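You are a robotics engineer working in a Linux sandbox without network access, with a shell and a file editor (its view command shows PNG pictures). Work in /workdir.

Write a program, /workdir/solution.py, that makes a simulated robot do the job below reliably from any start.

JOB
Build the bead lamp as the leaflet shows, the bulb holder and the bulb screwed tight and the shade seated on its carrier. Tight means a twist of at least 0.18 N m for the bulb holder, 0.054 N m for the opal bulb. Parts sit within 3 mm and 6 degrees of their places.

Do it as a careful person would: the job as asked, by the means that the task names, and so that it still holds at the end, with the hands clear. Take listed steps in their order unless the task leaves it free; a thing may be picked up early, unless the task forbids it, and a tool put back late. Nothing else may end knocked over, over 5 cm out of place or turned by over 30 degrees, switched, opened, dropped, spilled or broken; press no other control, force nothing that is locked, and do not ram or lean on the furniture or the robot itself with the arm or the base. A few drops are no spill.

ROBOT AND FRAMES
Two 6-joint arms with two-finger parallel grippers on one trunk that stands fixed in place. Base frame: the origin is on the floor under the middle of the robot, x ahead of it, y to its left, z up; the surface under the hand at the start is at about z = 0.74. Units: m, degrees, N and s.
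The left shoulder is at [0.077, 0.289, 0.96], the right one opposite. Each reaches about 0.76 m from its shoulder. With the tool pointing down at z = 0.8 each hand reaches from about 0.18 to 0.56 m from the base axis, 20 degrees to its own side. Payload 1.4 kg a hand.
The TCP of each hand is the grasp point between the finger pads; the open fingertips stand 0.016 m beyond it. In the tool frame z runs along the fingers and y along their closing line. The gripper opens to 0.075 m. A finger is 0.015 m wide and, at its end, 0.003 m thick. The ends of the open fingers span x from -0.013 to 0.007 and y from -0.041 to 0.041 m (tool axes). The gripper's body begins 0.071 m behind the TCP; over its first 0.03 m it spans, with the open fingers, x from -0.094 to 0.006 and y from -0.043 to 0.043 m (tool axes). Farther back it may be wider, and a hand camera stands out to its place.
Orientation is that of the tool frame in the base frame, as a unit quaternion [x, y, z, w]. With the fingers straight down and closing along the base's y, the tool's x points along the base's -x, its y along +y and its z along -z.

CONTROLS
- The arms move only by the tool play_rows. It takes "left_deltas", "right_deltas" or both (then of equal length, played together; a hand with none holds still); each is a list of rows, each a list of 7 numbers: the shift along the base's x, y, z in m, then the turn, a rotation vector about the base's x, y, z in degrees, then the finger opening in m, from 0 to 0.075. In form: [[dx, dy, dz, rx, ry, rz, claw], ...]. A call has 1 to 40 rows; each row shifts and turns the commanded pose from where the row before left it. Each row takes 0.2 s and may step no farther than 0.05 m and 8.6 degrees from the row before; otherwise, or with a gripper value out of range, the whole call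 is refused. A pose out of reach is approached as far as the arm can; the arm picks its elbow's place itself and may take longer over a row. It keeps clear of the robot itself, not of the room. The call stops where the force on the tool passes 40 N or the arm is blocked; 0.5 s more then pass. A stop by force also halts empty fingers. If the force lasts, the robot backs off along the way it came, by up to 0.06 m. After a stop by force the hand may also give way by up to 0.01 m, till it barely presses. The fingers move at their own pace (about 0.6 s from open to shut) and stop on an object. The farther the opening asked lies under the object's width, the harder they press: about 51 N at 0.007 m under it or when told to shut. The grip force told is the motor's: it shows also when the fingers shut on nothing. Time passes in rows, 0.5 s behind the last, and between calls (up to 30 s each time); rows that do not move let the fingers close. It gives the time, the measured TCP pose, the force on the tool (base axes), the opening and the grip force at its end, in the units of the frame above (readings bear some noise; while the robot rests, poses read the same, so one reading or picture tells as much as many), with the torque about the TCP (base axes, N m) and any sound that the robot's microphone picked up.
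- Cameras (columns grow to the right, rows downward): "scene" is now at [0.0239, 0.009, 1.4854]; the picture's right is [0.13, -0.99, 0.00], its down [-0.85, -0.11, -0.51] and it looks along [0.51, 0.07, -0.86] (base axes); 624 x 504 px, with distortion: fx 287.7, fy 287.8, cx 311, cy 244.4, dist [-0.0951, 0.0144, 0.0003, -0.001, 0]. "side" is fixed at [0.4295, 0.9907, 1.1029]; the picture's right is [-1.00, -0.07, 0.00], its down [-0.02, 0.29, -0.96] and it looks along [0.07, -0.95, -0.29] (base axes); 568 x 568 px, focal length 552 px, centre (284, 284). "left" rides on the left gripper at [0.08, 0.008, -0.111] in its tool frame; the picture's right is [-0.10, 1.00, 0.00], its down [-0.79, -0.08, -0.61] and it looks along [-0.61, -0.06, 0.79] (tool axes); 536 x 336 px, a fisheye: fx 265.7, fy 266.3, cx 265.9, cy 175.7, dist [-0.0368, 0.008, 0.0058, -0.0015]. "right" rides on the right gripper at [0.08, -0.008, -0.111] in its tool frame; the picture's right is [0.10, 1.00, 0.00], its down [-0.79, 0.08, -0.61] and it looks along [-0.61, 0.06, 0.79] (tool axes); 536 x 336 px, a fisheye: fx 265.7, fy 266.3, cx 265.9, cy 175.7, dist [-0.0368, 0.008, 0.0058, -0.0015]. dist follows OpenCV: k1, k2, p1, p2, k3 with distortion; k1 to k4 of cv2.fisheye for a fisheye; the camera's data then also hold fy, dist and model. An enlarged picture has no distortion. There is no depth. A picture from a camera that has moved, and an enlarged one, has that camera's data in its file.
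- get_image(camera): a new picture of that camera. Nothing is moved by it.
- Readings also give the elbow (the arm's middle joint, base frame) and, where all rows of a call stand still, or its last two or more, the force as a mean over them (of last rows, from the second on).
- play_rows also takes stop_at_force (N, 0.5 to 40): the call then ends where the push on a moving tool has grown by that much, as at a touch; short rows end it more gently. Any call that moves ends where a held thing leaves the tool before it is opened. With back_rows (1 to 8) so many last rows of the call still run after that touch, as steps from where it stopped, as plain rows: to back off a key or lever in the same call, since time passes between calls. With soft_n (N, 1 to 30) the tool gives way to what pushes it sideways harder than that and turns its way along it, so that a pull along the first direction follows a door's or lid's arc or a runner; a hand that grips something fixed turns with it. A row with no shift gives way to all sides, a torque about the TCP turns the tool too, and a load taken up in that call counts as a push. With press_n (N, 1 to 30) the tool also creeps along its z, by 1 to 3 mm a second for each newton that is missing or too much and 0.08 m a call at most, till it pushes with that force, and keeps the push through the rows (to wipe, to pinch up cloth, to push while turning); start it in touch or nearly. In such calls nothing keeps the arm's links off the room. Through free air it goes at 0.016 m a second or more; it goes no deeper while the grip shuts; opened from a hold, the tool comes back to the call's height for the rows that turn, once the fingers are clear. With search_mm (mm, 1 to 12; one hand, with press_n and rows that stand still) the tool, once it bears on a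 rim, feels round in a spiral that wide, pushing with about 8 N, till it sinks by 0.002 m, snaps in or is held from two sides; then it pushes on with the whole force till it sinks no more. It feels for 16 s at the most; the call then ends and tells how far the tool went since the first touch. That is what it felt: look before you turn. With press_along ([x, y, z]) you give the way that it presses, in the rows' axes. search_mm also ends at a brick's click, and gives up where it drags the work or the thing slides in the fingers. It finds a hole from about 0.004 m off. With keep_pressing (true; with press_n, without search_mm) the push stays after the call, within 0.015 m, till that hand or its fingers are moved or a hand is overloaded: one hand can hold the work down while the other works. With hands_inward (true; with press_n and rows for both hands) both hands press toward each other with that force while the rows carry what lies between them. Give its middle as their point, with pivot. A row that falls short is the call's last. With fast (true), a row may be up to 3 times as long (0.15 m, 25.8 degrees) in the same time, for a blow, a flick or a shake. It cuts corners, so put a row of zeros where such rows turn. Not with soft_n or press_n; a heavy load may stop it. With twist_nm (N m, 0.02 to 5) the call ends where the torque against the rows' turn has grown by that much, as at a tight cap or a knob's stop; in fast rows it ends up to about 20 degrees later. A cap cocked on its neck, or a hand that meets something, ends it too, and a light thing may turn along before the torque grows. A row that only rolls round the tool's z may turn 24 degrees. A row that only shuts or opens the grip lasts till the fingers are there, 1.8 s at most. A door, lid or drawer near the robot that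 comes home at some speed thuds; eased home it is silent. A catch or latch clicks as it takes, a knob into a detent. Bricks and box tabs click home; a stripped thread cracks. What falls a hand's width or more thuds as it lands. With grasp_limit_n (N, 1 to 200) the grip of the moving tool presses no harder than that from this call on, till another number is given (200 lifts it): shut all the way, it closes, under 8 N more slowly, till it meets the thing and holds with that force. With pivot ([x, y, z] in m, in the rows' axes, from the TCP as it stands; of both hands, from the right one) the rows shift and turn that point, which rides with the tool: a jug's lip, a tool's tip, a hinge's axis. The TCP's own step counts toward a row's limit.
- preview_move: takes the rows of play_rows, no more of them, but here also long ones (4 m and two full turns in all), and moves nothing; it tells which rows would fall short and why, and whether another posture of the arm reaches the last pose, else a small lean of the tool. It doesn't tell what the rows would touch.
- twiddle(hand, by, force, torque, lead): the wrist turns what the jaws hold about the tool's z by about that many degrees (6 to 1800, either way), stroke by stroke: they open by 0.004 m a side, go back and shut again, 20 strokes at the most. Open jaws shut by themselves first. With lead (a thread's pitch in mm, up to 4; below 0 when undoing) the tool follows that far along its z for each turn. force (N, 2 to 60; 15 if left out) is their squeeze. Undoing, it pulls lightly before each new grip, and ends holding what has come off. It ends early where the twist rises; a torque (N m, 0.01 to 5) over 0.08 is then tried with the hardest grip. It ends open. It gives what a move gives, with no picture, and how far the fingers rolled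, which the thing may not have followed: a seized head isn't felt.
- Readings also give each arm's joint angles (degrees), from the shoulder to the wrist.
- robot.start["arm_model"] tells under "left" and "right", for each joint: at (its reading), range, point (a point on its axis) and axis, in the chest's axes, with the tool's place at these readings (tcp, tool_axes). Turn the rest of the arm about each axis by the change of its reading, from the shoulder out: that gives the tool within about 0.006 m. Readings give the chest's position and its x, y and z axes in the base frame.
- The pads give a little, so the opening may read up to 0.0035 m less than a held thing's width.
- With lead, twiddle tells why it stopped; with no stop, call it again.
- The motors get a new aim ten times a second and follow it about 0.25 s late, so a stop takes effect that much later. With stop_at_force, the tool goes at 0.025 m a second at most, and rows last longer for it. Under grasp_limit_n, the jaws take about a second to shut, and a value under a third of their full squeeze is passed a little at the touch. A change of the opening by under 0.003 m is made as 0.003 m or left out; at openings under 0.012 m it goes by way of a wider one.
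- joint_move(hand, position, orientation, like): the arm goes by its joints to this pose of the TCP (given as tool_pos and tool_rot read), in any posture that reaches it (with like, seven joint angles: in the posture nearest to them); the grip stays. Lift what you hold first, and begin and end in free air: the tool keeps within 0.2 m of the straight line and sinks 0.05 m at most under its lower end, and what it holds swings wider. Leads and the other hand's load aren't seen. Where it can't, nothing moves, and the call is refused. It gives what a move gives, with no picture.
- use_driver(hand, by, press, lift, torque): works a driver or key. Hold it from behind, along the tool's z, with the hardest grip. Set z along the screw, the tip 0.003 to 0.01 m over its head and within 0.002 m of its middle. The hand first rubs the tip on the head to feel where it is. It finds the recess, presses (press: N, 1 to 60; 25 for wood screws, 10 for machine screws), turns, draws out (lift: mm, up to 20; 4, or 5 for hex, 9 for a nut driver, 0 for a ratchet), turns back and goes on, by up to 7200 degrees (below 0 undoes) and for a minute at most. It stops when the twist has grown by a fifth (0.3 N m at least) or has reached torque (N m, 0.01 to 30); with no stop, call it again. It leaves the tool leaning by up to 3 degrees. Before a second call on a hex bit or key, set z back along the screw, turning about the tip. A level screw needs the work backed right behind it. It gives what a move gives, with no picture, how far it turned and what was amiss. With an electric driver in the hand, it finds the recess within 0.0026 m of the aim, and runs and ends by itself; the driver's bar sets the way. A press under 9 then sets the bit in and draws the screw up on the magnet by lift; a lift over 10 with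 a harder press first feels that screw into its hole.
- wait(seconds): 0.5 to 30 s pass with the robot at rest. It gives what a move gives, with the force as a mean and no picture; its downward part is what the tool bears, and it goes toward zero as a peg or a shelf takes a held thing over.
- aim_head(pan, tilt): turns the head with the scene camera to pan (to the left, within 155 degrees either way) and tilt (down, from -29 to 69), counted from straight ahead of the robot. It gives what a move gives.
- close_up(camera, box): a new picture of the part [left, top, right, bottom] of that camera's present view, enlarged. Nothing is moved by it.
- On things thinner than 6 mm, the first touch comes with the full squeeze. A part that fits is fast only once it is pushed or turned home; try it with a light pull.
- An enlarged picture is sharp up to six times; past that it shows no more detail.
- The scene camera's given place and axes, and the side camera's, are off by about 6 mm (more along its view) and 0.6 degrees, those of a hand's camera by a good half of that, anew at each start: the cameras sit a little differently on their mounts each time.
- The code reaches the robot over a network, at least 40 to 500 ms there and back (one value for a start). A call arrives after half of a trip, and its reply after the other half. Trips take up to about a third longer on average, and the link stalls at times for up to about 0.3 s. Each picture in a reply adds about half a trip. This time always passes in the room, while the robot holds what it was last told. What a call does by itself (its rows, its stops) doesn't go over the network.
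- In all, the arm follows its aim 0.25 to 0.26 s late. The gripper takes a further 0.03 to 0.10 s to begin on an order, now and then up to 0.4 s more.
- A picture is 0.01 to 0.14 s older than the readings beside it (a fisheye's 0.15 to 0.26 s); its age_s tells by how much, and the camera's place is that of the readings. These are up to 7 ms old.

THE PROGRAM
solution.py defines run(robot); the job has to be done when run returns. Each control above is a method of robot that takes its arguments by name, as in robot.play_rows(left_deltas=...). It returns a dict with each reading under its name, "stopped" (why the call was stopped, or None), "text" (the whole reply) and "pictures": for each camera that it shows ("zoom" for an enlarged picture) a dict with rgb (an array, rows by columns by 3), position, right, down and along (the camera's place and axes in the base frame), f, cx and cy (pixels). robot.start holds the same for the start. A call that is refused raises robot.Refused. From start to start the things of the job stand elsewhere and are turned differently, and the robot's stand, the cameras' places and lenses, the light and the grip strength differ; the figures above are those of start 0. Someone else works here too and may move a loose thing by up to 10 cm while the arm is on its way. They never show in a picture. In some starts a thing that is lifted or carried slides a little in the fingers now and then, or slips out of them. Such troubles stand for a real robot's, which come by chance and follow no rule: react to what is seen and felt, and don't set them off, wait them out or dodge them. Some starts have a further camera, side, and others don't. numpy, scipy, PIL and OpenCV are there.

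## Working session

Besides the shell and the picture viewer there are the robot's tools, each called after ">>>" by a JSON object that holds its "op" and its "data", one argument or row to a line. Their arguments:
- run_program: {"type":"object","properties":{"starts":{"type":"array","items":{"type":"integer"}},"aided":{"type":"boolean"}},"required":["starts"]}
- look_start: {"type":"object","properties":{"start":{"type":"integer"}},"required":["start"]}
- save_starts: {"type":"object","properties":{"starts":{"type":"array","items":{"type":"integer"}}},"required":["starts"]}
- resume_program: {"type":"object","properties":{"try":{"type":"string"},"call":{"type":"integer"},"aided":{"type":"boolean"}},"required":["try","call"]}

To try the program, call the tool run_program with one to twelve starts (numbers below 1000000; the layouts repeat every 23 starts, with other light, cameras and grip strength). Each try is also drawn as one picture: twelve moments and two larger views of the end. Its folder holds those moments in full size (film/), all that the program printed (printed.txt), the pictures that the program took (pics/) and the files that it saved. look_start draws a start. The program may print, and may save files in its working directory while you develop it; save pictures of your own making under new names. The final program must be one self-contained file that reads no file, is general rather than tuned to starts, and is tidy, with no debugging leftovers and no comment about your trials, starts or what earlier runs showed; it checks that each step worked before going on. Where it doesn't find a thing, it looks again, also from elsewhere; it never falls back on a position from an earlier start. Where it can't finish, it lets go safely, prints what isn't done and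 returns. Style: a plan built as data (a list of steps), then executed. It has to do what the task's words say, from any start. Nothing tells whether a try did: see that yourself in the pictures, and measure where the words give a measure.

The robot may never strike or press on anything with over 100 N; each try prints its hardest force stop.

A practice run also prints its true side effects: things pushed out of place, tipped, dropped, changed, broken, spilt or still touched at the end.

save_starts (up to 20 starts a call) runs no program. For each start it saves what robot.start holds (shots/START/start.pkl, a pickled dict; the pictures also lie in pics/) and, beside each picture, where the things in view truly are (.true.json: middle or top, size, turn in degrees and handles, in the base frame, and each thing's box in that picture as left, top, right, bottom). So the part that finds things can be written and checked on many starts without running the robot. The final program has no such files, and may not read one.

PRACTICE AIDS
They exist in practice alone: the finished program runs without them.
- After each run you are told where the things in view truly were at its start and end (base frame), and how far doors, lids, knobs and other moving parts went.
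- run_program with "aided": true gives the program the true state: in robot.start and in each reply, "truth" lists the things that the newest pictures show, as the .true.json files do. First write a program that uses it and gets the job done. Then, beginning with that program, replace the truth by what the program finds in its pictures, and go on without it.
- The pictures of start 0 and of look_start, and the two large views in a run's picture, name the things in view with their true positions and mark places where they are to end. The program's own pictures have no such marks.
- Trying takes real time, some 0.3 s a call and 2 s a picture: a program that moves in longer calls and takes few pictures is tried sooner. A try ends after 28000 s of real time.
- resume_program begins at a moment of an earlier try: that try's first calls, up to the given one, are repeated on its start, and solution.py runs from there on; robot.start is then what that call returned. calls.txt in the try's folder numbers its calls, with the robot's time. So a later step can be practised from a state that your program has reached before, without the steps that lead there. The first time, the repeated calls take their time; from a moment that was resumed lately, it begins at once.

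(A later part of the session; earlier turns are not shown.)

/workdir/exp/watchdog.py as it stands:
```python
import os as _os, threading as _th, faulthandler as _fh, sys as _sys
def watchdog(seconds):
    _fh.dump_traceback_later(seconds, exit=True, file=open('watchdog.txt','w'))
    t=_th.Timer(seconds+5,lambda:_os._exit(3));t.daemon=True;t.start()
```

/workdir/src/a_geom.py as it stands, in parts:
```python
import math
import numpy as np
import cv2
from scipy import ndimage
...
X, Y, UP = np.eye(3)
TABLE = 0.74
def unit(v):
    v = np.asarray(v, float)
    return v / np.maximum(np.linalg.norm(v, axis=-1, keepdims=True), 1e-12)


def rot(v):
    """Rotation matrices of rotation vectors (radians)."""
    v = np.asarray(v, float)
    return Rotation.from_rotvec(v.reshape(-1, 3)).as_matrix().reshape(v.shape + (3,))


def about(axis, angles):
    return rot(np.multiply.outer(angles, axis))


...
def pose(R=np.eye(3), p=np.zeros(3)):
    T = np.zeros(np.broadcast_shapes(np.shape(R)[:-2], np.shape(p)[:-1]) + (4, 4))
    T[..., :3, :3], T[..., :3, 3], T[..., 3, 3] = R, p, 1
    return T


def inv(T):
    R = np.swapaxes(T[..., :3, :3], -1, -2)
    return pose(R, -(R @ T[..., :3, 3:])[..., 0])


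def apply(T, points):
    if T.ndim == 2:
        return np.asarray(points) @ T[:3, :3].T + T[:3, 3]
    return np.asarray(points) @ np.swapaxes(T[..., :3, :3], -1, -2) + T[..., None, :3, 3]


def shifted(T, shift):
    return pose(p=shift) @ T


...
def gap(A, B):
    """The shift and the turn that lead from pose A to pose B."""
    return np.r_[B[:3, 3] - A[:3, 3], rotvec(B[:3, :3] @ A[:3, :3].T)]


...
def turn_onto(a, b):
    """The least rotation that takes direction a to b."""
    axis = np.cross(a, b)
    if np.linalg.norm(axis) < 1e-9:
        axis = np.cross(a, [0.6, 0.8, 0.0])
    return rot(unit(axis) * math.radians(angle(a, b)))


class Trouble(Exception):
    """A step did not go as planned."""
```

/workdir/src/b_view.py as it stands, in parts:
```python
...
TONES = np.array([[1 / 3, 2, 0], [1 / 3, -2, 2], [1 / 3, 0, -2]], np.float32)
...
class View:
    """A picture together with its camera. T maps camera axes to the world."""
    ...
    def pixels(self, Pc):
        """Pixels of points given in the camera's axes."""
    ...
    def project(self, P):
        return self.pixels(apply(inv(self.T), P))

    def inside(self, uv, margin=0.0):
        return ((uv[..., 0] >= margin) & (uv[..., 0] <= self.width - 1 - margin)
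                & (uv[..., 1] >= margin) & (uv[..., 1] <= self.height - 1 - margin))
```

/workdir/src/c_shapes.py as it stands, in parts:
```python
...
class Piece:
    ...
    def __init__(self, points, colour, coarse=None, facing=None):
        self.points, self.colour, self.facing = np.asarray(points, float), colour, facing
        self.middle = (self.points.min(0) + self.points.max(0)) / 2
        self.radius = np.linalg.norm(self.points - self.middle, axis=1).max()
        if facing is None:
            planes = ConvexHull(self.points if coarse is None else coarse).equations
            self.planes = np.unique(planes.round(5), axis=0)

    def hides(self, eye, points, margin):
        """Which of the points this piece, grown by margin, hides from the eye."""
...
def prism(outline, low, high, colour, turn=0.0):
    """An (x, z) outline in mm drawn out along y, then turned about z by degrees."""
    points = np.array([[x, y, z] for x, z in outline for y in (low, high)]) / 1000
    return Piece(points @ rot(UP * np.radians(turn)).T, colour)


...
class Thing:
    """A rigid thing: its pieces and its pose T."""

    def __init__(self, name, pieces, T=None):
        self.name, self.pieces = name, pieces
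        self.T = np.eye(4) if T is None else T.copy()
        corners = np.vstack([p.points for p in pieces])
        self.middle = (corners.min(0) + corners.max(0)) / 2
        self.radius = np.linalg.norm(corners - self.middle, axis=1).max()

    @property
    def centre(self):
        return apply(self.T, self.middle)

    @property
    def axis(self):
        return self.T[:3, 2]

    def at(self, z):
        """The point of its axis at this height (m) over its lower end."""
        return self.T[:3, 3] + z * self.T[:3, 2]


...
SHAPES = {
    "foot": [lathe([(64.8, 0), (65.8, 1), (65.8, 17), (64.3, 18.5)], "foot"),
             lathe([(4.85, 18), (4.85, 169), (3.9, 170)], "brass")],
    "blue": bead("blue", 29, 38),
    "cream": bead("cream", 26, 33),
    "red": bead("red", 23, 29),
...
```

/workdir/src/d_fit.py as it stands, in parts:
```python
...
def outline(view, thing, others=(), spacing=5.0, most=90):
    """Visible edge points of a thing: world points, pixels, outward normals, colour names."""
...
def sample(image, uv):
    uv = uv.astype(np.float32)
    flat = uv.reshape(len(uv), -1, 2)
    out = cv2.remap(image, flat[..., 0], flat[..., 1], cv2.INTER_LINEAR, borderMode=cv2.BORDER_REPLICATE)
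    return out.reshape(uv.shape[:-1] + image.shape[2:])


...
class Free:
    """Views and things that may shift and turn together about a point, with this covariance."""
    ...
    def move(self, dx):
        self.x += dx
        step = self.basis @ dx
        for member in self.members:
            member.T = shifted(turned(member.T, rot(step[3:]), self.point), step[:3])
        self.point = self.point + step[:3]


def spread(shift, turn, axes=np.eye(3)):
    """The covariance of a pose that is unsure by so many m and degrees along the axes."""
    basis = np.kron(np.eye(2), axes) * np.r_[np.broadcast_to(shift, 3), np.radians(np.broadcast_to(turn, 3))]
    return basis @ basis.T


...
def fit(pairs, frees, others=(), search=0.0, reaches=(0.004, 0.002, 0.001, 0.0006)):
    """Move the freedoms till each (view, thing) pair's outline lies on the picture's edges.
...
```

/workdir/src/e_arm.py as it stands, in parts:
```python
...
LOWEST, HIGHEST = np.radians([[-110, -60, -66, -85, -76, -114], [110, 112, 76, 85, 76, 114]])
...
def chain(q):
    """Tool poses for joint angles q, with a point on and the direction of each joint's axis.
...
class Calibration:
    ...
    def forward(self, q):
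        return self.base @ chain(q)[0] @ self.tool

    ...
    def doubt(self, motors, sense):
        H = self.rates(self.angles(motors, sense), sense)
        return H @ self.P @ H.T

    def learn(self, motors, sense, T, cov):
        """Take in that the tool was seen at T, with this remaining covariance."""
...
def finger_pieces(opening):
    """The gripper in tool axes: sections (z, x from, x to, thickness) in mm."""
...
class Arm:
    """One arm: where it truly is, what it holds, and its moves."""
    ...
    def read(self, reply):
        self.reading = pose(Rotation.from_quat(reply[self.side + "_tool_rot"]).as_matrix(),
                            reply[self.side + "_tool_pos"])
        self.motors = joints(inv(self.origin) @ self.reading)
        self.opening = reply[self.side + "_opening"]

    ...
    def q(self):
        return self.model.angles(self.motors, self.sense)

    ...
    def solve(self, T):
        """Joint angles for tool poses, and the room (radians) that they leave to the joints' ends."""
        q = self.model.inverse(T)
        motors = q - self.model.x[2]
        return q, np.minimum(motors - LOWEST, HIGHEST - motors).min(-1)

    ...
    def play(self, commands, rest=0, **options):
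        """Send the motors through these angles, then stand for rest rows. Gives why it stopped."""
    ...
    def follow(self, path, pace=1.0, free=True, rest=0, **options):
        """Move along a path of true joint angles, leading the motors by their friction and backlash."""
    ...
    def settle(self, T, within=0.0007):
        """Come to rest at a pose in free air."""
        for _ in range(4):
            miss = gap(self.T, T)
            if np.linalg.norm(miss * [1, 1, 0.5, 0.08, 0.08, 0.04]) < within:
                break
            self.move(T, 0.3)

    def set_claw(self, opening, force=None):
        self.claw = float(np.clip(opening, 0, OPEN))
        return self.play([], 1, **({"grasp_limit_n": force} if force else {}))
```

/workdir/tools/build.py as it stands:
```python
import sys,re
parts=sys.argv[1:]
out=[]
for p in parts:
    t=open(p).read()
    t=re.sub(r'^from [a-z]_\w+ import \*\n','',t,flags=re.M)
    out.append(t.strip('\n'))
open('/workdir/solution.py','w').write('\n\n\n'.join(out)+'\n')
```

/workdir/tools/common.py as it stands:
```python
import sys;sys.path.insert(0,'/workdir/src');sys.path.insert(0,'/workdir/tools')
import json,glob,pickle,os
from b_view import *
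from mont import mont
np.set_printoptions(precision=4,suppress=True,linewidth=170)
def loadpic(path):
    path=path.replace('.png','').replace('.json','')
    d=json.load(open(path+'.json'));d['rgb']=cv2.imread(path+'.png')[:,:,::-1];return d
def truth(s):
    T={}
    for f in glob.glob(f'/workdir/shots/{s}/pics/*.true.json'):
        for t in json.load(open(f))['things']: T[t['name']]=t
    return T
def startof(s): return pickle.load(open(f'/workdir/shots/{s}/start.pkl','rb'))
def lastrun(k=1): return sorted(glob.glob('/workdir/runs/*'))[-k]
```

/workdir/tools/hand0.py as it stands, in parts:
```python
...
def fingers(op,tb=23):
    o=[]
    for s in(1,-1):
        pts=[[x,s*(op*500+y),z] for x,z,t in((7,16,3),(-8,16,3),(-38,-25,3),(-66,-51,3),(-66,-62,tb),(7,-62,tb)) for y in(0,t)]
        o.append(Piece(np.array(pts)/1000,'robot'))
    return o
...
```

```bash
cd /workdir; python3 - <<'E'
p='/workdir/src/c_shapes.py';t=open(p).read()
t=t.replace('''            planes = ConvexHull(self.points if coarse is None else coarse).equations
            self.planes = np.unique(planes.round(5), axis=0)
''','''            self.hull = ConvexHull(self.points if coarse is None else coarse)
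            self.planes = np.unique(self.hull.equations.round(5), axis=0)

    def dots(self):
        """Points spread evenly over its surface."""
        corners = self.hull.points[self.hull.simplices]
        dense = np.vstack([(corners * t + np.roll(corners, 1, 1) * (1 - t)).reshape(-1, 3) for t in np.arange(8) / 8])
        apart, chosen = np.linalg.norm(dense - self.middle, axis=1) + 1, []
        while apart.max() > max(0.008, 0.2 * self.radius):
            chosen.append(dense[apart.argmax()])
            apart = np.minimum(apart, np.linalg.norm(dense - chosen[-1], axis=1))
        return np.array(chosen)
''')
t=t.replace('''    @property
    def centre(self):''','''    @cached_property
    def dots(self):
        return np.vstack([piece.dots() for piece in self.pieces if piece.facing is None])

    def distance(self, points, far=0.06):
        """How far the points lie outside it, up to far."""
        local = apply(inv(self.T), points)
        result = np.full(len(local), far)
        for piece in self.pieces:
            if piece.facing is None:
                near = ((local - piece.middle) ** 2).sum(1) < (piece.radius + far) ** 2
                if near.any():
                    outside = (local[near] @ piece.planes[:, :3].T + piece.planes[:, 3]).max(1)
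                    result[near] = np.minimum(result[near], outside)
        return result

    @property
    def centre(self):''')
open(p,'w').write(t)
p='/workdir/src/a_geom.py';t=open(p).read()
t=t.replace('import math\n','import math\nfrom functools import cached_property\n')
open(p,'w').write(t)
E
cat > src/f_room.py <<'E'
from e_arm import *

READY = np.radians([0, -15, -15, 80, 0, 0])
PARKED = {"left": np.radians([55, -15, 22, 80, 0, 0]), "right": np.radians([-40, -15, 22, 80, 0, 0])}


def hand_balls(opening):
    """Balls (x, y, z, radius) in tool axes that cover a hand with the room it should keep."""
    finger = [(-5, 1, 15.5, 2.5), (2.5, 1, 15.5, 2.5), (-11.5, 1.5, 12, 2.5), (5.5, 1.5, 12, 2.5), (-3, 2, 4, 3),
              (-19, 2.5, 0, 4), (5, 3, -2, 4.5), (-28, 3, -14, 5), (-11, 4, -14, 6), (3, 5, -17, 7), (-38, 3, -28, 6),
              (-19, 6, -32, 8), (1, 8, -34, 9), (-50, 4, -46, 8), (-26, 9, -50, 11), (0, 13, -52, 12),
              (-60, 6, -63, 9), (-32, 13, -64, 12), (-2, 17, -66, 13)]
    balls = [(x, side * (500 * opening + y), z, r) for x, y, z, r in finger for side in (1, -1)]
    balls += [(x, y, -82, 16) for x in np.linspace(-83, -4, 5) for y in np.linspace(-34, 34, 4)]
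    balls += [(x, y, -72, 5) for x in (-93, 5) for y in (-42, -14, 14, 42)]
    balls += [(-44, y, -105, 40) for y in (-25, 25)] + [(-44, 0, -135, 45), (-44, 0, -170, 52)]
    balls += [(x, 0, -122, 19) for x in (10, 35, 60)] + [(89, y, -122, 24) for y in (-9, 9)]
    return np.array(balls) / 1000


def arm_balls(arm, q, opening):
    """Centres and radii of the balls that cover an arm in each of these postures."""
    T, points, _ = chain(q)
    hand = hand_balls(opening)
    links = [points[:, i] + t * (points[:, i + 1] - points[:, i])
             for i, t in ((1, 0.7), (2, 0), (2, 0.25), (2, 0.5), (2, 0.75), (3, 0), (3, 0.5))]
    centres = np.concatenate([apply(T @ arm.model.tool, hand[:, :3]), np.stack(links, 1)], 1)
    return apply(arm.model.base, centres), np.r_[hand[:, 3], [0.055] * len(links)]


class Room:
    """What stands where, and the arms' ways through it."""

    def __init__(self, robot):
        self.robot = robot
        self.arms = [Arm(robot, side) for side in ("right", "left")]
        self.things, self.lamp = {}, []
        self.fixtures = [Thing("platform", [prism([(-200, 600), (165, 600), (165, 895), (-200, 895)], -420, 420, None)])]
        self.front = 0.3
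        self.random = np.random.default_rng(0)

    def other(self, arm):
        return self.arms[arm is self.arms[0]]

    def standing(self):
        """The things that no hand holds."""
        return [t for t in self.things.values() if all(t is not arm.held for arm in self.arms)]

    def clearance(self, arm, q, opening, load=None, things=None, floor=0.0):
        """The free room (m) round an arm in each posture. A load is a thing with its pose in tool axes.

        The table counts as that much farther off as floor says."""
        centres, radii = arm_balls(arm, q, opening)
        if load is not None:
            thing, grip = load
            centres = np.concatenate([centres, apply(arm.model.forward(q) @ grip, thing.dots)], 1)
            radii = np.r_[radii, np.zeros(len(thing.dots))]
        points = centres.reshape(-1, 3)
        free = np.minimum(points[:, 2] - TABLE + floor, 0.72 - np.abs(points[:, 1] - 0.07))
        low, high = points.min(0) - 0.1, points.max(0) + 0.1
        for thing in (self.standing() if things is None else things) + self.fixtures:
            if (thing.centre + thing.radius > low).all() and (thing.centre - thing.radius < high).all():
                free = np.minimum(free, thing.distance(points, 0.1))
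        return (free.reshape(len(q), -1) - radii).min(1)

    def apart(self, arm, q):
        """How far an arm in each posture stays from the other arm."""
        other = self.other(arm)
        mine, a = arm_balls(arm, q, arm.opening)
        theirs, b = arm_balls(other, other.q[None], other.opening)
        mine, a, theirs, b = mine[:, a > 0.011], a[a > 0.011], theirs[0, b > 0.011], b[b > 0.011]
        return (np.linalg.norm(mine[:, :, None] - theirs, axis=3) - a[:, None] - b).min((1, 2))

    def raised(self, arm, q, rise):
        T = arm.model.forward(q)
        out = (T[:3, 3] - arm.origin[:3, 3]) * [1, 1, 0]
        pull = np.clip(np.linalg.norm(out) - 0.38, -rise / 3, rise / 2)
        return np.clip(arm.solve(shifted(T, rise * UP - pull * unit(out)))[0], LOWEST + 0.06, HIGHEST - 0.06)

    def ways(self, arm, start, goal):
        """Lists of postures by way of which an arm might go, the simplest first."""
        yield [start, goal]
        for rise in (0.05, 0.1, 0.16, 0.24):
            a, b = self.raised(arm, start, rise), self.raised(arm, goal, rise)
            yield [start, self.raised(arm, (start + goal) / 2, rise), goal]
            yield [start, a, goal]
            yield [start, b, goal]
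            yield [start, a, b, goal]
        a, b = (np.r_[q[0], READY[1:4], q[4:]] for q in (start, goal))
        yield [start, a, b, goal]
        for _ in range(60):
            via = [self.raised(arm, q, self.random.uniform(0, 0.25)) + self.random.normal(0, 0.2, 6) for q in (start, goal)]
            yield [start, *np.clip(via, LOWEST + 0.06, HIGHEST - 0.06), goal]

    def route(self, arm, goal, upright=False):
        """A clear path of postures from where an arm is to the goal."""
        load = None if arm.held is None else (arm.held, arm.grip)
        best, best_score = None, -1.0
        for way in self.ways(arm, arm.q, goal):
            path = np.vstack([np.linspace(a, b, int(np.abs(b - a).max() / 0.05) + 2) for a, b in zip(way, way[1:])])
            T = arm.model.forward(path)
            free = np.minimum(self.clearance(arm, path, arm.opening, load), self.apart(arm, path) - 0.02)
            ends = [min(0.7 * free[k], free[k] - 0.003) + 0.2 * np.linalg.norm(T[:, :3, 3] - T[k, :3, 3], axis=1)
                    for k in (0, -1)]
            score = (free - np.minimum(np.minimum(*ends), 0.028)).min()
            if upright:
                score = min(score, ((T @ arm.grip)[:, 2, 2].min() - 0.975) / 4)
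            if score > best_score and free.min() > min(0.004, free[0] - 0.003, free[-1] - 0.003):
                best, best_score = path, score
            if best_score >= 0:
                break
        if best is None:
            raise Trouble("the %s arm has no clear way" % arm.side)
        return best

    def travel(self, arm, goal, pace=1.0, upright=False):
        """Take an arm to a posture, round whatever is in its way."""
        stopped = arm.follow(self.route(arm, goal, upright), pace)
        if stopped:
            raise Trouble("the %s arm was stopped on its way: %s" % (arm.side, stopped))

    def park(self, arm):
        if np.abs(arm.q - PARKED[arm.side]).max() > 0.15:
            self.travel(arm, PARKED[arm.side])
E
cat > src/g_look.py <<'E'
from f_room import *


def table_tone(view, room, hiding):
    """The table's own tones in a picture, or None where too little of it shows."""
    x, y = np.meshgrid(np.arange(room.front + 0.02, 0.85, 0.015), np.arange(-0.47, 0.66, 0.015))
    P = np.c_[x.ravel(), y.ravel(), np.full(x.size, TABLE)]
    P = P[view.inside(view.project(P), 8) & (apply(inv(view.T), P)[:, 2] > 0.04)]
    for thing in hiding:
        for piece in thing.pieces:
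            if piece.facing is None and len(P):
                P = P[~piece.hides(apply(inv(thing.T), view.T[:3, 3]), apply(inv(thing.T), P), 0.006)]
    if len(P) < 25:
        return None
    tones = np.log(sample(view.image, view.project(P))) @ TONES
    return np.median(tones[tones[:, 0] > np.percentile(tones[:, 0], 75) - 0.45], 0).astype(np.float32)


def enlarge(robot, view, points, least=0.17):
    """A new picture of that part of a view which shows the points, or None if it shows none."""
    uv = view.project(points)
    size = np.array([view.width, view.height])
    low, high = np.clip(uv.min(0), 0, size), np.clip(uv.max(0), 0, size)
    if (high - low).min() < 2:
        return None
    half = np.minimum(max(0.58 * (high - low).max(), least * view.width / 2), size / 2)
    middle = np.clip((low + high) / 2, half, size - half)
    reply = robot.close_up(camera=view.name, box=[int(v) for v in np.r_[middle - half, middle + half]])
    zoom = View(reply["pictures"]["zoom"], view.name)
    zoom.T = view.T.copy()
    u, v = np.meshgrid(np.linspace(8, zoom.width - 8, 24), np.linspace(8, zoom.height - 8, 24))
    here = np.c_[u.ravel(), v.ravel()]
    there = view.pixels(np.c_[(here - zoom.centre) / zoom.focal, np.ones(len(here))])
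    both = view.inside(there, 2)
    change = np.log(sample(zoom.image, here[both]) / sample(view.image, there[both])) @ TONES
    zoom.table = (view.table + np.median(change, 0)).astype(np.float32)
    return zoom


def resting(members, doubt):
    """The freedom of things on the table whose place is known within doubt (m)."""
    thing = members[0]
    turn = min(12.0, math.degrees(doubt / 0.025)) if len(members) == 1 else 0.3
    if abs(thing.axis[2]) > 0.98:
        return Free(members, thing.T[:3, 3], spread([doubt, doubt, 0.0002], [0.03, 0.03, turn]))
    return Free(members, thing.centre, spread([doubt, doubt, 0.0006], [0.7, 0.7, turn]))


def hand_view(room, arm):
    """A new picture from an arm's camera, and that arm's gripper as a thing."""
    view = View(room.robot.get_image(camera=arm.side)["pictures"][arm.side], arm.side)
    view.T = arm.T @ arm.mount
    hand = Thing("hand", finger_pieces(arm.opening), arm.T)
    tone = table_tone(view, room, list(room.things.values()) + room.fixtures[1:] + [hand])
    view.table = arm.tone = tone if tone is not None else view.table if arm.tone is None else arm.tone
    return view, hand


def find_mount(room, arm):
    """Measure how the camera sits against its own open fingers."""
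    view, hand = hand_view(room, arm)
    free = Free([view], view.T[:3, 3], spread(0.002, 0.2))
    share, _ = fit([(view, hand)], [free], search=0.008, reaches=(0.003, 0.002, 0.001))[0]
    if share > 0.35:
        arm.mount = inv(hand.T) @ view.T
    return share > 0.35


def look(room, arm, doubts=None, close=None, slip=0.0):
    """Look through an arm's camera and correct that arm, what it holds and the things in view.

    doubts tells how unsure (m) the places of named things are, close gives points to be
    enlarged, slip (m) how far the held thing may have moved in the fingers. Gives for each
    thing in view the share of its outline that was seen where it is now taken to be."""
    doubts = doubts or {}
    view, hand = hand_view(room, arm)
    zoom = None if close is None else enlarge(room.robot, view, close)
    views = [view] if zoom is None else [view, zoom]
    everything = list(room.things.values()) + [hand]
    counts = {(v, t): len(outline(v, t, everything)[0]) for v in views for t in room.things.values()}
    pairs = [pair for pair, count in counts.items() if count >= 10]
    prior = arm.model.doubt(arm.motors, arm.sense)
    before = [(member, member.T) for member in views + everything]
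    shares = {}
    for _ in range(3):
        for member, T in before:
            member.T = T
        if not pairs:
            return shares
        seen = {thing for _, thing in pairs}
        carried = [hand] + ([] if arm.held is None else [arm.held])
        frees = [Free(views + carried, hand.T[:3, 3], prior)]
        groups = [[t] for t in room.standing() if t not in room.lamp] + [[t for t in room.lamp if t is not arm.held]]
        for group in groups:
            if seen.intersection(group):
                frees.append(resting(group, doubts.get(group[0].name, 0.001)))
        if arm.held in seen:
            turns = [12, 12, 12] if arm.held.name == "bulb" else [2.5, 10, 2.5]
            cov = spread([1, 0.3, 1] * np.array(slip + 0.0003), np.array(turns) * (slip + 0.0003) / 0.004, hand.T[:3, :3])
            frees.append(Free([arm.held], hand.T[:3, 3], cov))
        unsure = max([math.sqrt(np.trace(prior[:3, :3]) + 0.04 * np.trace(prior[3:, 3:])), slip] + list(doubts.values()))
        search = min(2.5 * unsure, 0.04) if unsure > 0.0028 else 0.0
        reaches = (0.008, 0.004, 0.002, 0.001) if search > 0.02 else (0.004, 0.002, 0.001, 0.0006)
        result = dict(zip(pairs, fit(pairs, frees, everything, search, reaches)))
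        for thing in seen:
            met = np.array([value for pair, value in result.items() if pair[1] is thing])
            shares[thing.name] = float(met[:, 0] @ met[:, 1] / max(1, met[:, 1].sum()))
        kept = [pair for pair in pairs if shares[pair[1].name] > 0.4]
        if len(kept) == len(pairs):
            break
        pairs = kept
    arm.model.learn(arm.motors, arm.sense, hand.T, frees[0].cov)
    if arm.held is not None:
        arm.grip = inv(hand.T) @ arm.held.T
    room.last = views, everything
    return shares
E
cat > exp/dev.py <<'E'
import pickle as _pk, time as _time
NAMES={'weighted lamp foot':'foot','blue lamp bead':'blue','cream lamp bead':'cream','red lamp bead':'red','green lamp bead':'green','brass shade carrier':'carrier','coiled rope shade':'shade','bulb holder':'holder','opal bulb':'bulb','drilled bulb block':'block'}
np.set_printoptions(precision=2,suppress=True,linewidth=170)
_LOG=open('log.txt','w',buffering=1)
def log(*a): print(*a,file=_LOG)
def draw_view(v,things,scale=1):
    im=cv2.resize(v.rgb[:,:,::-1].copy(),None,fx=scale,fy=scale,interpolation=cv2.INTER_CUBIC)
    for t in things:
        for p in outline(v,t,things)[1]: cv2.circle(im,tuple(int(x) for x in ((p+.5)*scale*16-8)),14,(0,255,0),-1,cv2.LINE_AA,4)
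    return im
class Spy:
    """logs every call"""
    def __init__(s,robot,verbose=False):
        s._r=robot;s.start=robot.start;s.Refused=robot.Refused;s.n=0;s.truth={};s.last=robot.start;s.verbose=verbose;s.note(robot.start)
    def note(s,r):
        for t in r.get('truth') or []:
            if t['name'] in NAMES: s.truth[NAMES[t['name']]]=t
    def __getattr__(s,name):
        f=getattr(s._r,name)
        def g(**k):
            r=f(**k);s.n+=1;s.note(r)
            if 't' in r: s.last=r
            if name not in('get_image','close_up'):
                side='left' if 'left_deltas' in k or k.get('hand')=='left' else 'right'
                opts={a:b for a,b in k.items() if 'deltas' not in a}
                extra=[l for l in r['text'].split('\n') if l and not l.startswith(('t:','left_','right_','chest','head pan','left joints','right joints'))]
                log('  #%d t=%.1f %s %s rows=%d'%(s.n,r.get('t',0),name,side[0],len(k.get(side+'_deltas',[]))),opts or '',r.get(side+'_tool_pos'),'F',r.get(side+'_force'),'M',r.get(side+'_moment'),'open',r.get(side+'_opening'),r.get(side+'_gripper_force'),r['stopped'] or '',' | '.join(extra)[:400])
            return r
        return g
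_look=look
_count=[0]
def look(room,arm,*a,**k):
    T0=arm.T;t0=_time.process_time();room.last=None
    old={n:t.centre for n,t in room.things.items()}
    r=_look(room,arm,*a,**k);_count[0]+=1;g=gap(T0,arm.T)
    log('look%d'%_count[0],arm.side,{n:round(s,2) for n,s in r.items()},'hand',g[:3]*1e3,np.degrees(g[3:]),'moved',{n:(1e3*(t.centre-old[n])).round(1).tolist() for n,t in room.things.items() if np.linalg.norm(t.centre-old[n])>0.001},'cpu %.1f'%(_time.process_time()-t0))
    if room.last:
        ims=[draw_view(v,room.last[1]) for v in room.last[0]];h=max(i.shape[0] for i in ims)
        cv2.imwrite('look%03d.jpg'%_count[0],np.hstack([np.pad(i,((0,h-i.shape[0]),(0,0),(0,0))) for i in ims]))
    return r
def truth_things(room,spy):
    HH=dict(foot=85,blue=19,cream=16.5,red=14.5,green=12,carrier=8,shade=66,holder=21,bulb=35,block=11)
    for n,t in spy.truth.items():
        R=rot(UP*np.radians(t['yaw']))@rot([0,np.radians(t['tilt']),0])
        room.things[n]=Thing(n,SHAPES[n],pose(R,np.array(t['centre'])-R[:,2]*HH[n]/1000))
E
python3 - <<'E'
import sys;sys.path.insert(0,'/workdir/tools')
from common import *
for s in range(23):
    T=truth(s);print(s,{n.split()[-1] if 'bead' not in n else n.split()[0]:t['centre'][:2] for n,t in T.items() if n.split()[-1] in('foot','holder','bulb','shade','carrier','bead')})
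E
```

```text
0 {'foot': [0.561, 0.004], 'blue': [0.383, 0.142], 'cream': [0.41, 0.046], 'red': [0.645, 0.151], 'green': [0.429, 0.227], 'carrier': [0.385, 0.379], 'shade': [0.332, -0.139], 'holder': [0.293, 0.142], 'bulb': [0.609, -0.236]}
1 {'foot': [0.34, -0.108], 'blue': [0.385, 0.278], 'cream': [0.496, 0.019], 'red': [0.374, 0.042], 'green': [0.28, 0.031], 'carrier': [0.415, 0.486], 'shade': [0.533, -0.38], 'holder': [0.489, 0.092], 'bulb': [0.469, -0.099]}
2 {'foot': [0.574, 0.014], 'blue': [0.408, 0.135], 'cream': [0.505, 0.212], 'red': [0.618, 0.197], 'green': [0.396, 0.047], 'carrier': [0.422, 0.38], 'shade': [0.441, -0.315], 'holder': [0.349, -0.049], 'bulb': [0.747, -0.127]}
3 {'foot': [0.495, 0.123], 'blue': [0.37, 0.364], 'cream': [0.457, 0.252], 'red': [0.284, 0.201], 'green': [0.536, 0.312], 'carrier': [0.415, 0.577], 'shade': [0.527, -0.219], 'holder': [0.36, 0.148], 'bulb': [0.297, -0.142]}
4 {'foot': [0.613, 0.02], 'blue': [0.378, 0.028], 'cream': [0.486, 0.201], 'red': [0.57, 0.253], 'green': [0.405, 0.158], 'carrier': [0.465, 0.396], 'shade': [0.439, -0.233], 'holder': [0.456, -0.005], 'bulb': [0.666, -0.169]}
5 {'foot': [0.463, 0.098], 'blue': [0.539, 0.269], 'cream': [0.35, 0.304], 'red': [0.446, 0.317], 'green': [0.594, 0.089], 'carrier': [0.492, 0.568], 'shade': [0.525, -0.26], 'holder': [0.407, -0.045], 'bulb': [0.351, -0.191]}
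6 {'foot': [0.45, 0.12], 'blue': [0.288, 0.27], 'cream': [0.404, 0.233], 'red': [0.564, 0.26], 'green': [0.327, 0.068], 'carrier': [0.4, 0.512], 'shade': [0.562, -0.247], 'holder': [0.582, 0.069], 'bulb': [0.556, -0.062]}
7 {'foot': [0.593, 0.052], 'blue': [0.396, 0.17], 'cream': [0.543, 0.268], 'red': [0.549, 0.186], 'green': [0.44, 0.282], 'carrier': [0.541, 0.444], 'shade': [0.514, -0.369], 'holder': [0.502, -0.101], 'bulb': [0.75, -0.09]}
8 {'foot': [0.513, 0.0], 'blue': [0.51, 0.248], 'cream': [0.532, 0.386], 'red': [0.387, 0.146], 'green': [0.419, -0.141], 'carrier': [0.464, 0.541], 'shade': [0.432, -0.307], 'holder': [0.678, -0.358], 'bulb': [0.688, -0.126]}
9 {'foot': [0.463, 0.089], 'blue': [0.421, 0.33], 'cream': [0.594, 0.15], 'red': [0.317, 0.189], 'green': [0.445, 0.209], 'carrier': [0.453, 0.54], 'shade': [0.407, -0.22], 'holder': [0.431, -0.044], 'bulb': [0.656, 0.0]}
10 {'foot': [0.425, 0.159], 'blue': [0.292, 0.274], 'cream': [0.606, 0.317], 'red': [0.276, 0.169], 'green': [0.614, 0.215], 'carrier': [0.375, 0.443], 'shade': [0.469, -0.215], 'holder': [0.539, 0.128], 'bulb': [0.458, -0.091]}
11 {'foot': [0.475, 0.134], 'blue': [0.277, 0.019], 'cream': [0.5, 0.265], 'red': [0.348, 0.211], 'green': [0.28, 0.36], 'carrier': [0.447, 0.473], 'shade': [0.355, -0.337], 'holder': [0.387, -0.042], 'bulb': [0.619, -0.059]}
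12 {'foot': [0.446, 0.134], 'blue': [0.466, 0.277], 'cream': [0.46, 0.375], 'red': [0.643, 0.214], 'green': [0.316, 0.163], 'carrier': [0.539, 0.569], 'shade': [0.499, -0.184], 'holder': [0.559, 0.216], 'bulb': [0.67, 0.081]}
13 {'foot': [0.518, 0.062], 'blue': [0.642, 0.109], 'cream': [0.389, 0.167], 'red': [0.418, 0.26], 'green': [0.715, 0.001], 'carrier': [0.503, 0.472], 'shade': [0.567, -0.372], 'holder': [0.374, 0.059], 'bulb': [0.383, -0.093]}
14 {'foot': [0.5, 0.12], 'blue': [0.331, 0.313], 'cream': [0.543, 0.309], 'red': [0.438, 0.229], 'green': [0.677, 0.235], 'carrier': [0.461, 0.565], 'shade': [0.428, -0.191], 'holder': [0.41, -0.01], 'bulb': [0.64, 0.03]}
15 {'foot': [0.305, -0.124], 'blue': [0.398, 0.149], 'cream': [0.425, 0.256], 'red': [0.538, 0.093], 'green': [0.275, 0.22], 'carrier': [0.375, 0.438], 'shade': [0.493, -0.354], 'holder': [0.341, 0.012], 'bulb': [0.507, -0.018]}
16 {'foot': [0.537, 0.055], 'blue': [0.362, 0.14], 'cream': [0.429, -0.205], 'red': [0.445, 0.213], 'green': [0.342, 0.056], 'carrier': [0.503, 0.366], 'shade': [0.482, -0.377], 'holder': [0.317, -0.038], 'bulb': [0.531, -0.112]}
17 {'foot': [0.291, -0.116], 'blue': [0.304, 0.031], 'cream': [0.394, 0.077], 'red': [0.222, 0.075], 'green': [0.478, -0.115], 'carrier': [0.422, 0.317], 'shade': [0.424, -0.458], 'holder': [0.427, -0.013], 'bulb': [0.58, -0.198]}
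18 {'foot': [0.467, 0.113], 'blue': [0.308, 0.101], 'cream': [0.584, 0.15], 'red': [0.349, 0.206], 'green': [0.431, -0.07], 'carrier': [0.411, 0.467], 'shade': [0.555, -0.233], 'holder': [0.328, -0.08], 'bulb': [0.626, -0.018]}
19 {'foot': [0.487, 0.048], 'blue': [0.269, 0.14], 'cream': [0.309, 0.317], 'red': [0.37, 0.181], 'green': [0.528, 0.198], 'carrier': [0.376, 0.504], 'shade': [0.265, -0.199], 'holder': [0.308, -0.053], 'bulb': [0.554, -0.14]}
20 {'foot': [0.424, 0.224], 'blue': [0.275, 0.094], 'cream': [0.524, 0.069], 'red': [0.576, 0.153], 'green': [0.581, 0.249], 'carrier': [0.495, 0.59], 'shade': [0.44, -0.261], 'holder': [0.355, 0.039], 'bulb': [0.386, -0.053]}
21 {'foot': [0.446, 0.108], 'blue': [0.322, 0.038], 'cream': [0.302, 0.28], 'red': [0.498, 0.294], 'green': [0.477, 0.223], 'carrier': [0.373, 0.543], 'shade': [0.379, -0.259], 'holder': [0.6, 0.021], 'bulb': [0.258, -0.105]}
22 {'foot': [0.465, 0.106], 'blue': [0.345, 0.25], 'cream': [0.645, 0.134], 'red': [0.309, 0.064], 'green': [0.308, -0.055], 'carrier': [0.444, 0.471], 'shade': [0.654, -0.247], 'holder': [0.354, -0.173], 'bulb': [0.622, 0.029]}
```

```bash
cd /workdir; cat > src/i_grasp.py <<'E'
from g_look import *

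BEADS = ("blue", "cream", "red", "green")
# Where a part is gripped: height on its axis, how far that lies beyond the TCP, width (m), force (N).
GRIPS = {
    "foot": (0.135, 0.0, 0.0097, 60),
    "blue": (0.019, 0.004, 0.0576, 25),
    "cream": (0.0165, 0.006, 0.0516, 25),
    "red": (0.0145, 0.007, 0.0456, 25),
    "green": (0.012, 0.009, 0.0396, 25),
    "carrier": (0.010, 0.010, 0.026, 30),
    "holder": (0.026, 0.008, 0.0262, 30),
    "bulb": (0.0475, 0.003, 0.0448, 12),
    "shade": (0.123, 0.0, 0.051, 20),
}
LEANS = np.radians(np.arange(-135, 136, 3))
SPINS = pose(about(UP, np.radians(np.arange(0, 360, 15))))
BACK = 0.07


def gape(name):
    """How wide the fingers open for a part."""
    return min(OPEN, GRIPS[name][2] + 0.028)


def grasps(name):
    """Tool poses in a part's own axes, one for each lean against its axis."""
    height, depth, _, _ = GRIPS[name]
    return pose(about(Y, -LEANS) @ np.diag([-1.0, 1, -1]), height * UP) @ pose(p=[0.001, 0, -depth])


def backed(T, by):
    return T @ pose(p=-by * UP)


def upright(T):
    return abs(T[2, 2]) > 0.9


def alike(name, T):
    """The poses in which a part looks as at T, and in which it can be gripped along its y."""
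    if upright(T):
        return T @ (SPINS[3::6] if name == "carrier" else SPINS)
    y = unit(np.cross(UP, T[:3, 2]))
    return pose(np.c_[np.cross(y, T[:3, 2]), y, T[:3, 2]], T[:3, 3]) @ SPINS[::12]


def effort(room, arm, stages, opening, things, checked):
    """How awkward it is for an arm to pass through each series of tool poses; infinite if it cannot.

    stages has the series along its first axis; the first few (checked) must be clear of the things."""
    shape = stages.shape[1:-2]
    stages = stages.reshape(len(stages), -1, 4, 4)
    q, spare = arm.solve(stages)
    spare = spare.min(0)
    cost = np.full(len(spare), np.inf)
    near = np.linalg.norm(stages[0, :, :2, 3] - arm.origin[:2, 3], axis=1)
    able = np.flatnonzero((spare > 0) & (near > 0.17) & (stages[0, :, 2, 2] < 0.1) & (np.ptp(q, axis=0).max(1) < 1.0))
    if len(able):
        low = arm_balls(arm, q[0, able], opening)
        able = able[(low[0][..., 2] - low[1]).min(1) > TABLE]
    if len(able):
        free = np.min([room.clearance(arm, q[k, able], opening, things=things, floor=0.012) for k in range(checked)], 0)
        wrist = q[0, able, 4:] ** 2 @ [0.3, 0.15]
        cost[able] = np.where(free > 0.001, wrist + 0.04 / (spare[able] + 0.04) + 60 * np.maximum(0.012 - free, 0)
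                              + 10 * np.maximum(0.03 - free, 0), np.inf)
    return cost.reshape(shape)


def table_effort(room, arm, thing, poses, grips):
    """For each grip and each pose of a part on the table: the effort of taking or leaving it there."""
    T = poses[None] @ grips[:, None]
    stages = np.array([T, backed(T, BACK / 2), backed(T, BACK), shifted(T, 0.03 * UP)])
    things = [t for t in room.standing() if t is not thing] + [Thing(thing.name, thing.pieces, poses[0])]
    return effort(room, arm, stages, gape(thing.name), things, 3) + 0.6 * (1 + T[..., 2, 2])
E
cat > exp/e1.py <<'E'
def save(room,name):
    d=dict(n=room.robot.n,things={n:t.T for n,t in room.things.items()},lamp=[t.name for t in room.lamp],front=room.front,
      arms=[dict({k:v for k,v in a.__dict__.items() if k not in('robot','model','held')},x=a.model.x,P=a.model.P,held=a.held and a.held.name) for a in room.arms])
    _pk.dump(d,open(name+'.pkl','wb'));log('SAVED',name,room.robot.n)
def pick(room,arm,thing,leans):
    G=grasps(thing.name);P=alike(thing.name,thing.T)
    c=table_effort(room,arm,thing,P,G)+leans[:,None]
    i,j=np.unravel_index(c.argmin(),c.shape);log('pick',thing.name,arm.side,'lean',np.degrees(LEANS[i]),'cost',c[i,j])
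    if not np.isfinite(c[i,j]): raise Trouble('no grasp')
    rel=inv(thing.T)@P[j]@G[i]
    arm.claw=OPEN
    room.travel(arm,arm.solve(backed(thing.T@rel,BACK))[0])
    look(room,arm,{thing.name:0.004})
    arm.claw=gape(thing.name);arm.move(backed(thing.T@rel,0.03),rest=1)
    look(room,arm,{thing.name:0.002})
    T=thing.T@rel
    arm.move(backed(T,0.01));arm.move(T,0.3);log('miss',gap(arm.T,T)*[1e3,1e3,1e3,57,57,57]);arm.settle(T,0.0015);log('miss',gap(arm.T,T)*[1e3,1e3,1e3,57,57,57])
    arm.set_claw(0,GRIPS[thing.name][3]);
    arm.held=thing;arm.grip=inv(arm.T)@thing.T
    arm.move(shifted(arm.T,0.03*UP),0.4,rest=2)
    look(room,arm,slip=0.004,close=apply(thing.T,thing.dots) if thing.name!='foot' else None)
def rod_effort(room,arm,thing,grips,spins=SPINS):
    foot=room.things['foot'];top=pose(p=foot.at(0.17))
    T=(top@spins)[None]@grips[:,None]
    st=np.array([shifted(T,0.012*UP),shifted(T,-0.03*UP),backed(shifted(T,-0.03*UP),0.04),shifted(T,0.03*UP)])
    return effort(room,arm,st,gape(thing.name),[t for t in room.standing() if t is not thing],3)+0.6*(1+T[...,2,2]),T
def aligned(thing,point):
    return pose(turn_onto(thing.axis,UP)@thing.T[:3,:3],point)
def thread(room,arm,seat):
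    thing=arm.held;foot=room.things['foot']
    c,T=rod_effort(room,arm,thing,inv(arm.grip)[None]);j=c[0].argmin();log('place cost',c[0,j])
    room.travel(arm,arm.solve(shifted(T[0,j],0.025*UP))[0]);arm.play([],1)
    for k in range(4):
        look(room,arm,{'foot':0.002 if k==0 else 0.0005},slip=0.003 if k==0 else 0.0005,close=np.vstack([apply(thing.T,thing.dots),foot.at(0.1)]))
        goal=aligned(thing,foot.at(0.176));g=gap(thing.T,goal);log('align',g*[1e3,1e3,1e3,57,57,57])
        if k and np.linalg.norm(g[:2])<0.0006: break
        arm.settle(goal@inv(arm.grip),0.0005);arm.play([],1)
    goal=aligned(thing,foot.at(0.160))
    arm.move(goal@inv(arm.grip),0.12,free=False);g=gap(thing.T,goal);log('entered',g*[1e3,1e3,1e3,57,57,57])
    look(room,arm,{'foot':0.001},slip=0.002,close=np.vstack([apply(thing.T,thing.dots),foot.at(0.1)]))
    hs=np.arange(0.16,seat,-0.002);Ts=np.array([aligned(thing,foot.at(h))@inv(arm.grip) for h in hs])
    q,spare=arm.solve(Ts);free=room.clearance(arm,q,gape(thing.name),things=[foot]);ok=np.cumprod((free>0)&(spare>0)).sum()
    h=hs[max(ok-1,0)];log('down to',h,'seat',seat)
    goal=aligned(thing,foot.at(h));arm.move(goal@inv(arm.grip),0.25,free=False);log('down',gap(thing.T,goal)*[1e3,1e3,1e3,57,57,57])
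    arm.set_claw(gape(thing.name));arm.held=None;thing.T=aligned(thing,foot.at(seat));room.lamp.append(thing)
    arm.move(backed(arm.T,0.04),rest=1)
    look(room,arm,{'foot':0.002})
def run(robot):
    watchdog(600)
    robot=Spy(robot);room=Room(robot);R,L=room.arms
    for a in room.arms: log('mount',find_mount(room,a))
    room.things={}
    for a in room.arms: a.follow(np.linspace(a.q,np.r_[a.q[0],READY[1:]],8)[1:]);room.park(a)
    robot.aim_head(pan=5,tilt=60);robot.get_image(camera='scene')
    truth_things(room,robot);foot=room.things['foot'];room.lamp=[foot]
    zero=np.zeros(len(LEANS))
    try:
        site=np.array(SITE+[TABLE]);G=grasps('foot')
        pick(room,R,foot,table_effort(room,R,foot,alike('foot',pose(p=site)),G).min(1))
        P=alike('foot',pose(p=site));c=table_effort(room,R,foot,P,inv(R.grip)[None])[0];goal=P[c.argmin()]
        room.travel(R,R.solve(shifted(goal@inv(R.grip),0.03*UP))[0],0.5,True);R.play([],1)
        look(room,R,slip=0.003)
        R.move(shifted(aligned(foot,site),-0.004*UP)@inv(R.grip),0.2,free=False)
        R.set_claw(0.04);R.held=None;foot.T=aligned(foot,foot.T[:3,3]*[1,1,0]+TABLE*UP)
        R.move(backed(R.T,0.06),rest=1);look(room,R,{'foot':0.003});room.park(R);save(room,'foot')
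        seat=0.0185
        for n,H in(('blue',.038),('cream',.033),('red',.029),('green',.024),('carrier',.015)):
            t=room.things[n]
            pick(room,L,t,rod_effort(room,L,t,grasps(n))[0].min(1));thread(room,L,seat);seat+=H;save(room,n)
        room.park(L);save(room,'stack')
    except Trouble as e: print('Trouble',e)
    robot.get_image(camera='scene')
SITE=[0.335,-0.11]
E
cat > tools/mk.sh <<'E'
cd /workdir; python3 tools/build.py src/[a-i]_*.py exp/watchdog.py exp/dev.py "$@" && python3 -c "import solution" && wc -l solution.py
E
sh tools/mk.sh exp/e1.py
```

```text
1142 solution.py
```

>>> {"op": "run_program", "data": {
  "starts": [6],
  "aided": true
}}

```text
start 6: the program ran to its end; ended at 189 s after 138 calls; force stops 0; side effects: bl red is still touched; picture: runs/006_start6/film.png
truly, at the start (base frame, m): weighted lamp foot middle [0.45, 0.12, 0.825], turned -90.0 degrees; blue lamp bead middle [0.288, 0.27, 0.759], turned 71.0 degrees; cream lamp bead middle [0.404, 0.233, 0.756], turned -7.0 degrees; red lamp bead middle [0.564, 0.26, 0.754], turned -97.0 degrees; green lamp bead middle [0.327, 0.068, 0.752], turned -104.0 degrees; brass shade carrier middle [0.4, 0.512, 0.748], turned -142.0 degrees; coiled rope shade middle [0.562, -0.247, 0.806], turned 131.0 degrees; bulb holder middle [0.582, 0.069, 0.753], turned -178.0 degrees; opal bulb middle [0.556, -0.062, 0.757], turned 22.0 degrees; drilled bulb block middle [0.47, -0.03, 0.751], turned -90.0 degrees
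truly, at the end (base frame, m): weighted lamp foot middle [0.333, -0.108, 0.825], turned -106.0 degrees; blue lamp bead middle [0.4, -0.329, 0.759], turned -46.0 degrees; cream lamp bead middle [0.467, -0.133, 0.756], turned -165.0 degrees; red lamp bead middle [0.43, 0.043, 0.958], turned -46.0 degrees; green lamp bead middle [0.327, 0.068, 0.752], turned -104.0 degrees; brass shade carrier middle [0.4, 0.512, 0.748], turned -142.0 degrees; coiled rope shade middle [0.562, -0.247, 0.806], turned 131.0 degrees; bulb holder middle [0.582, 0.069, 0.753], turned -178.0 degrees; opal bulb middle [0.556, -0.062, 0.757], turned 22.0 degrees; drilled bulb block middle [0.47, -0.039, 0.751], turned -79.0 degrees
Trouble a place is out of the left arm's reach
```

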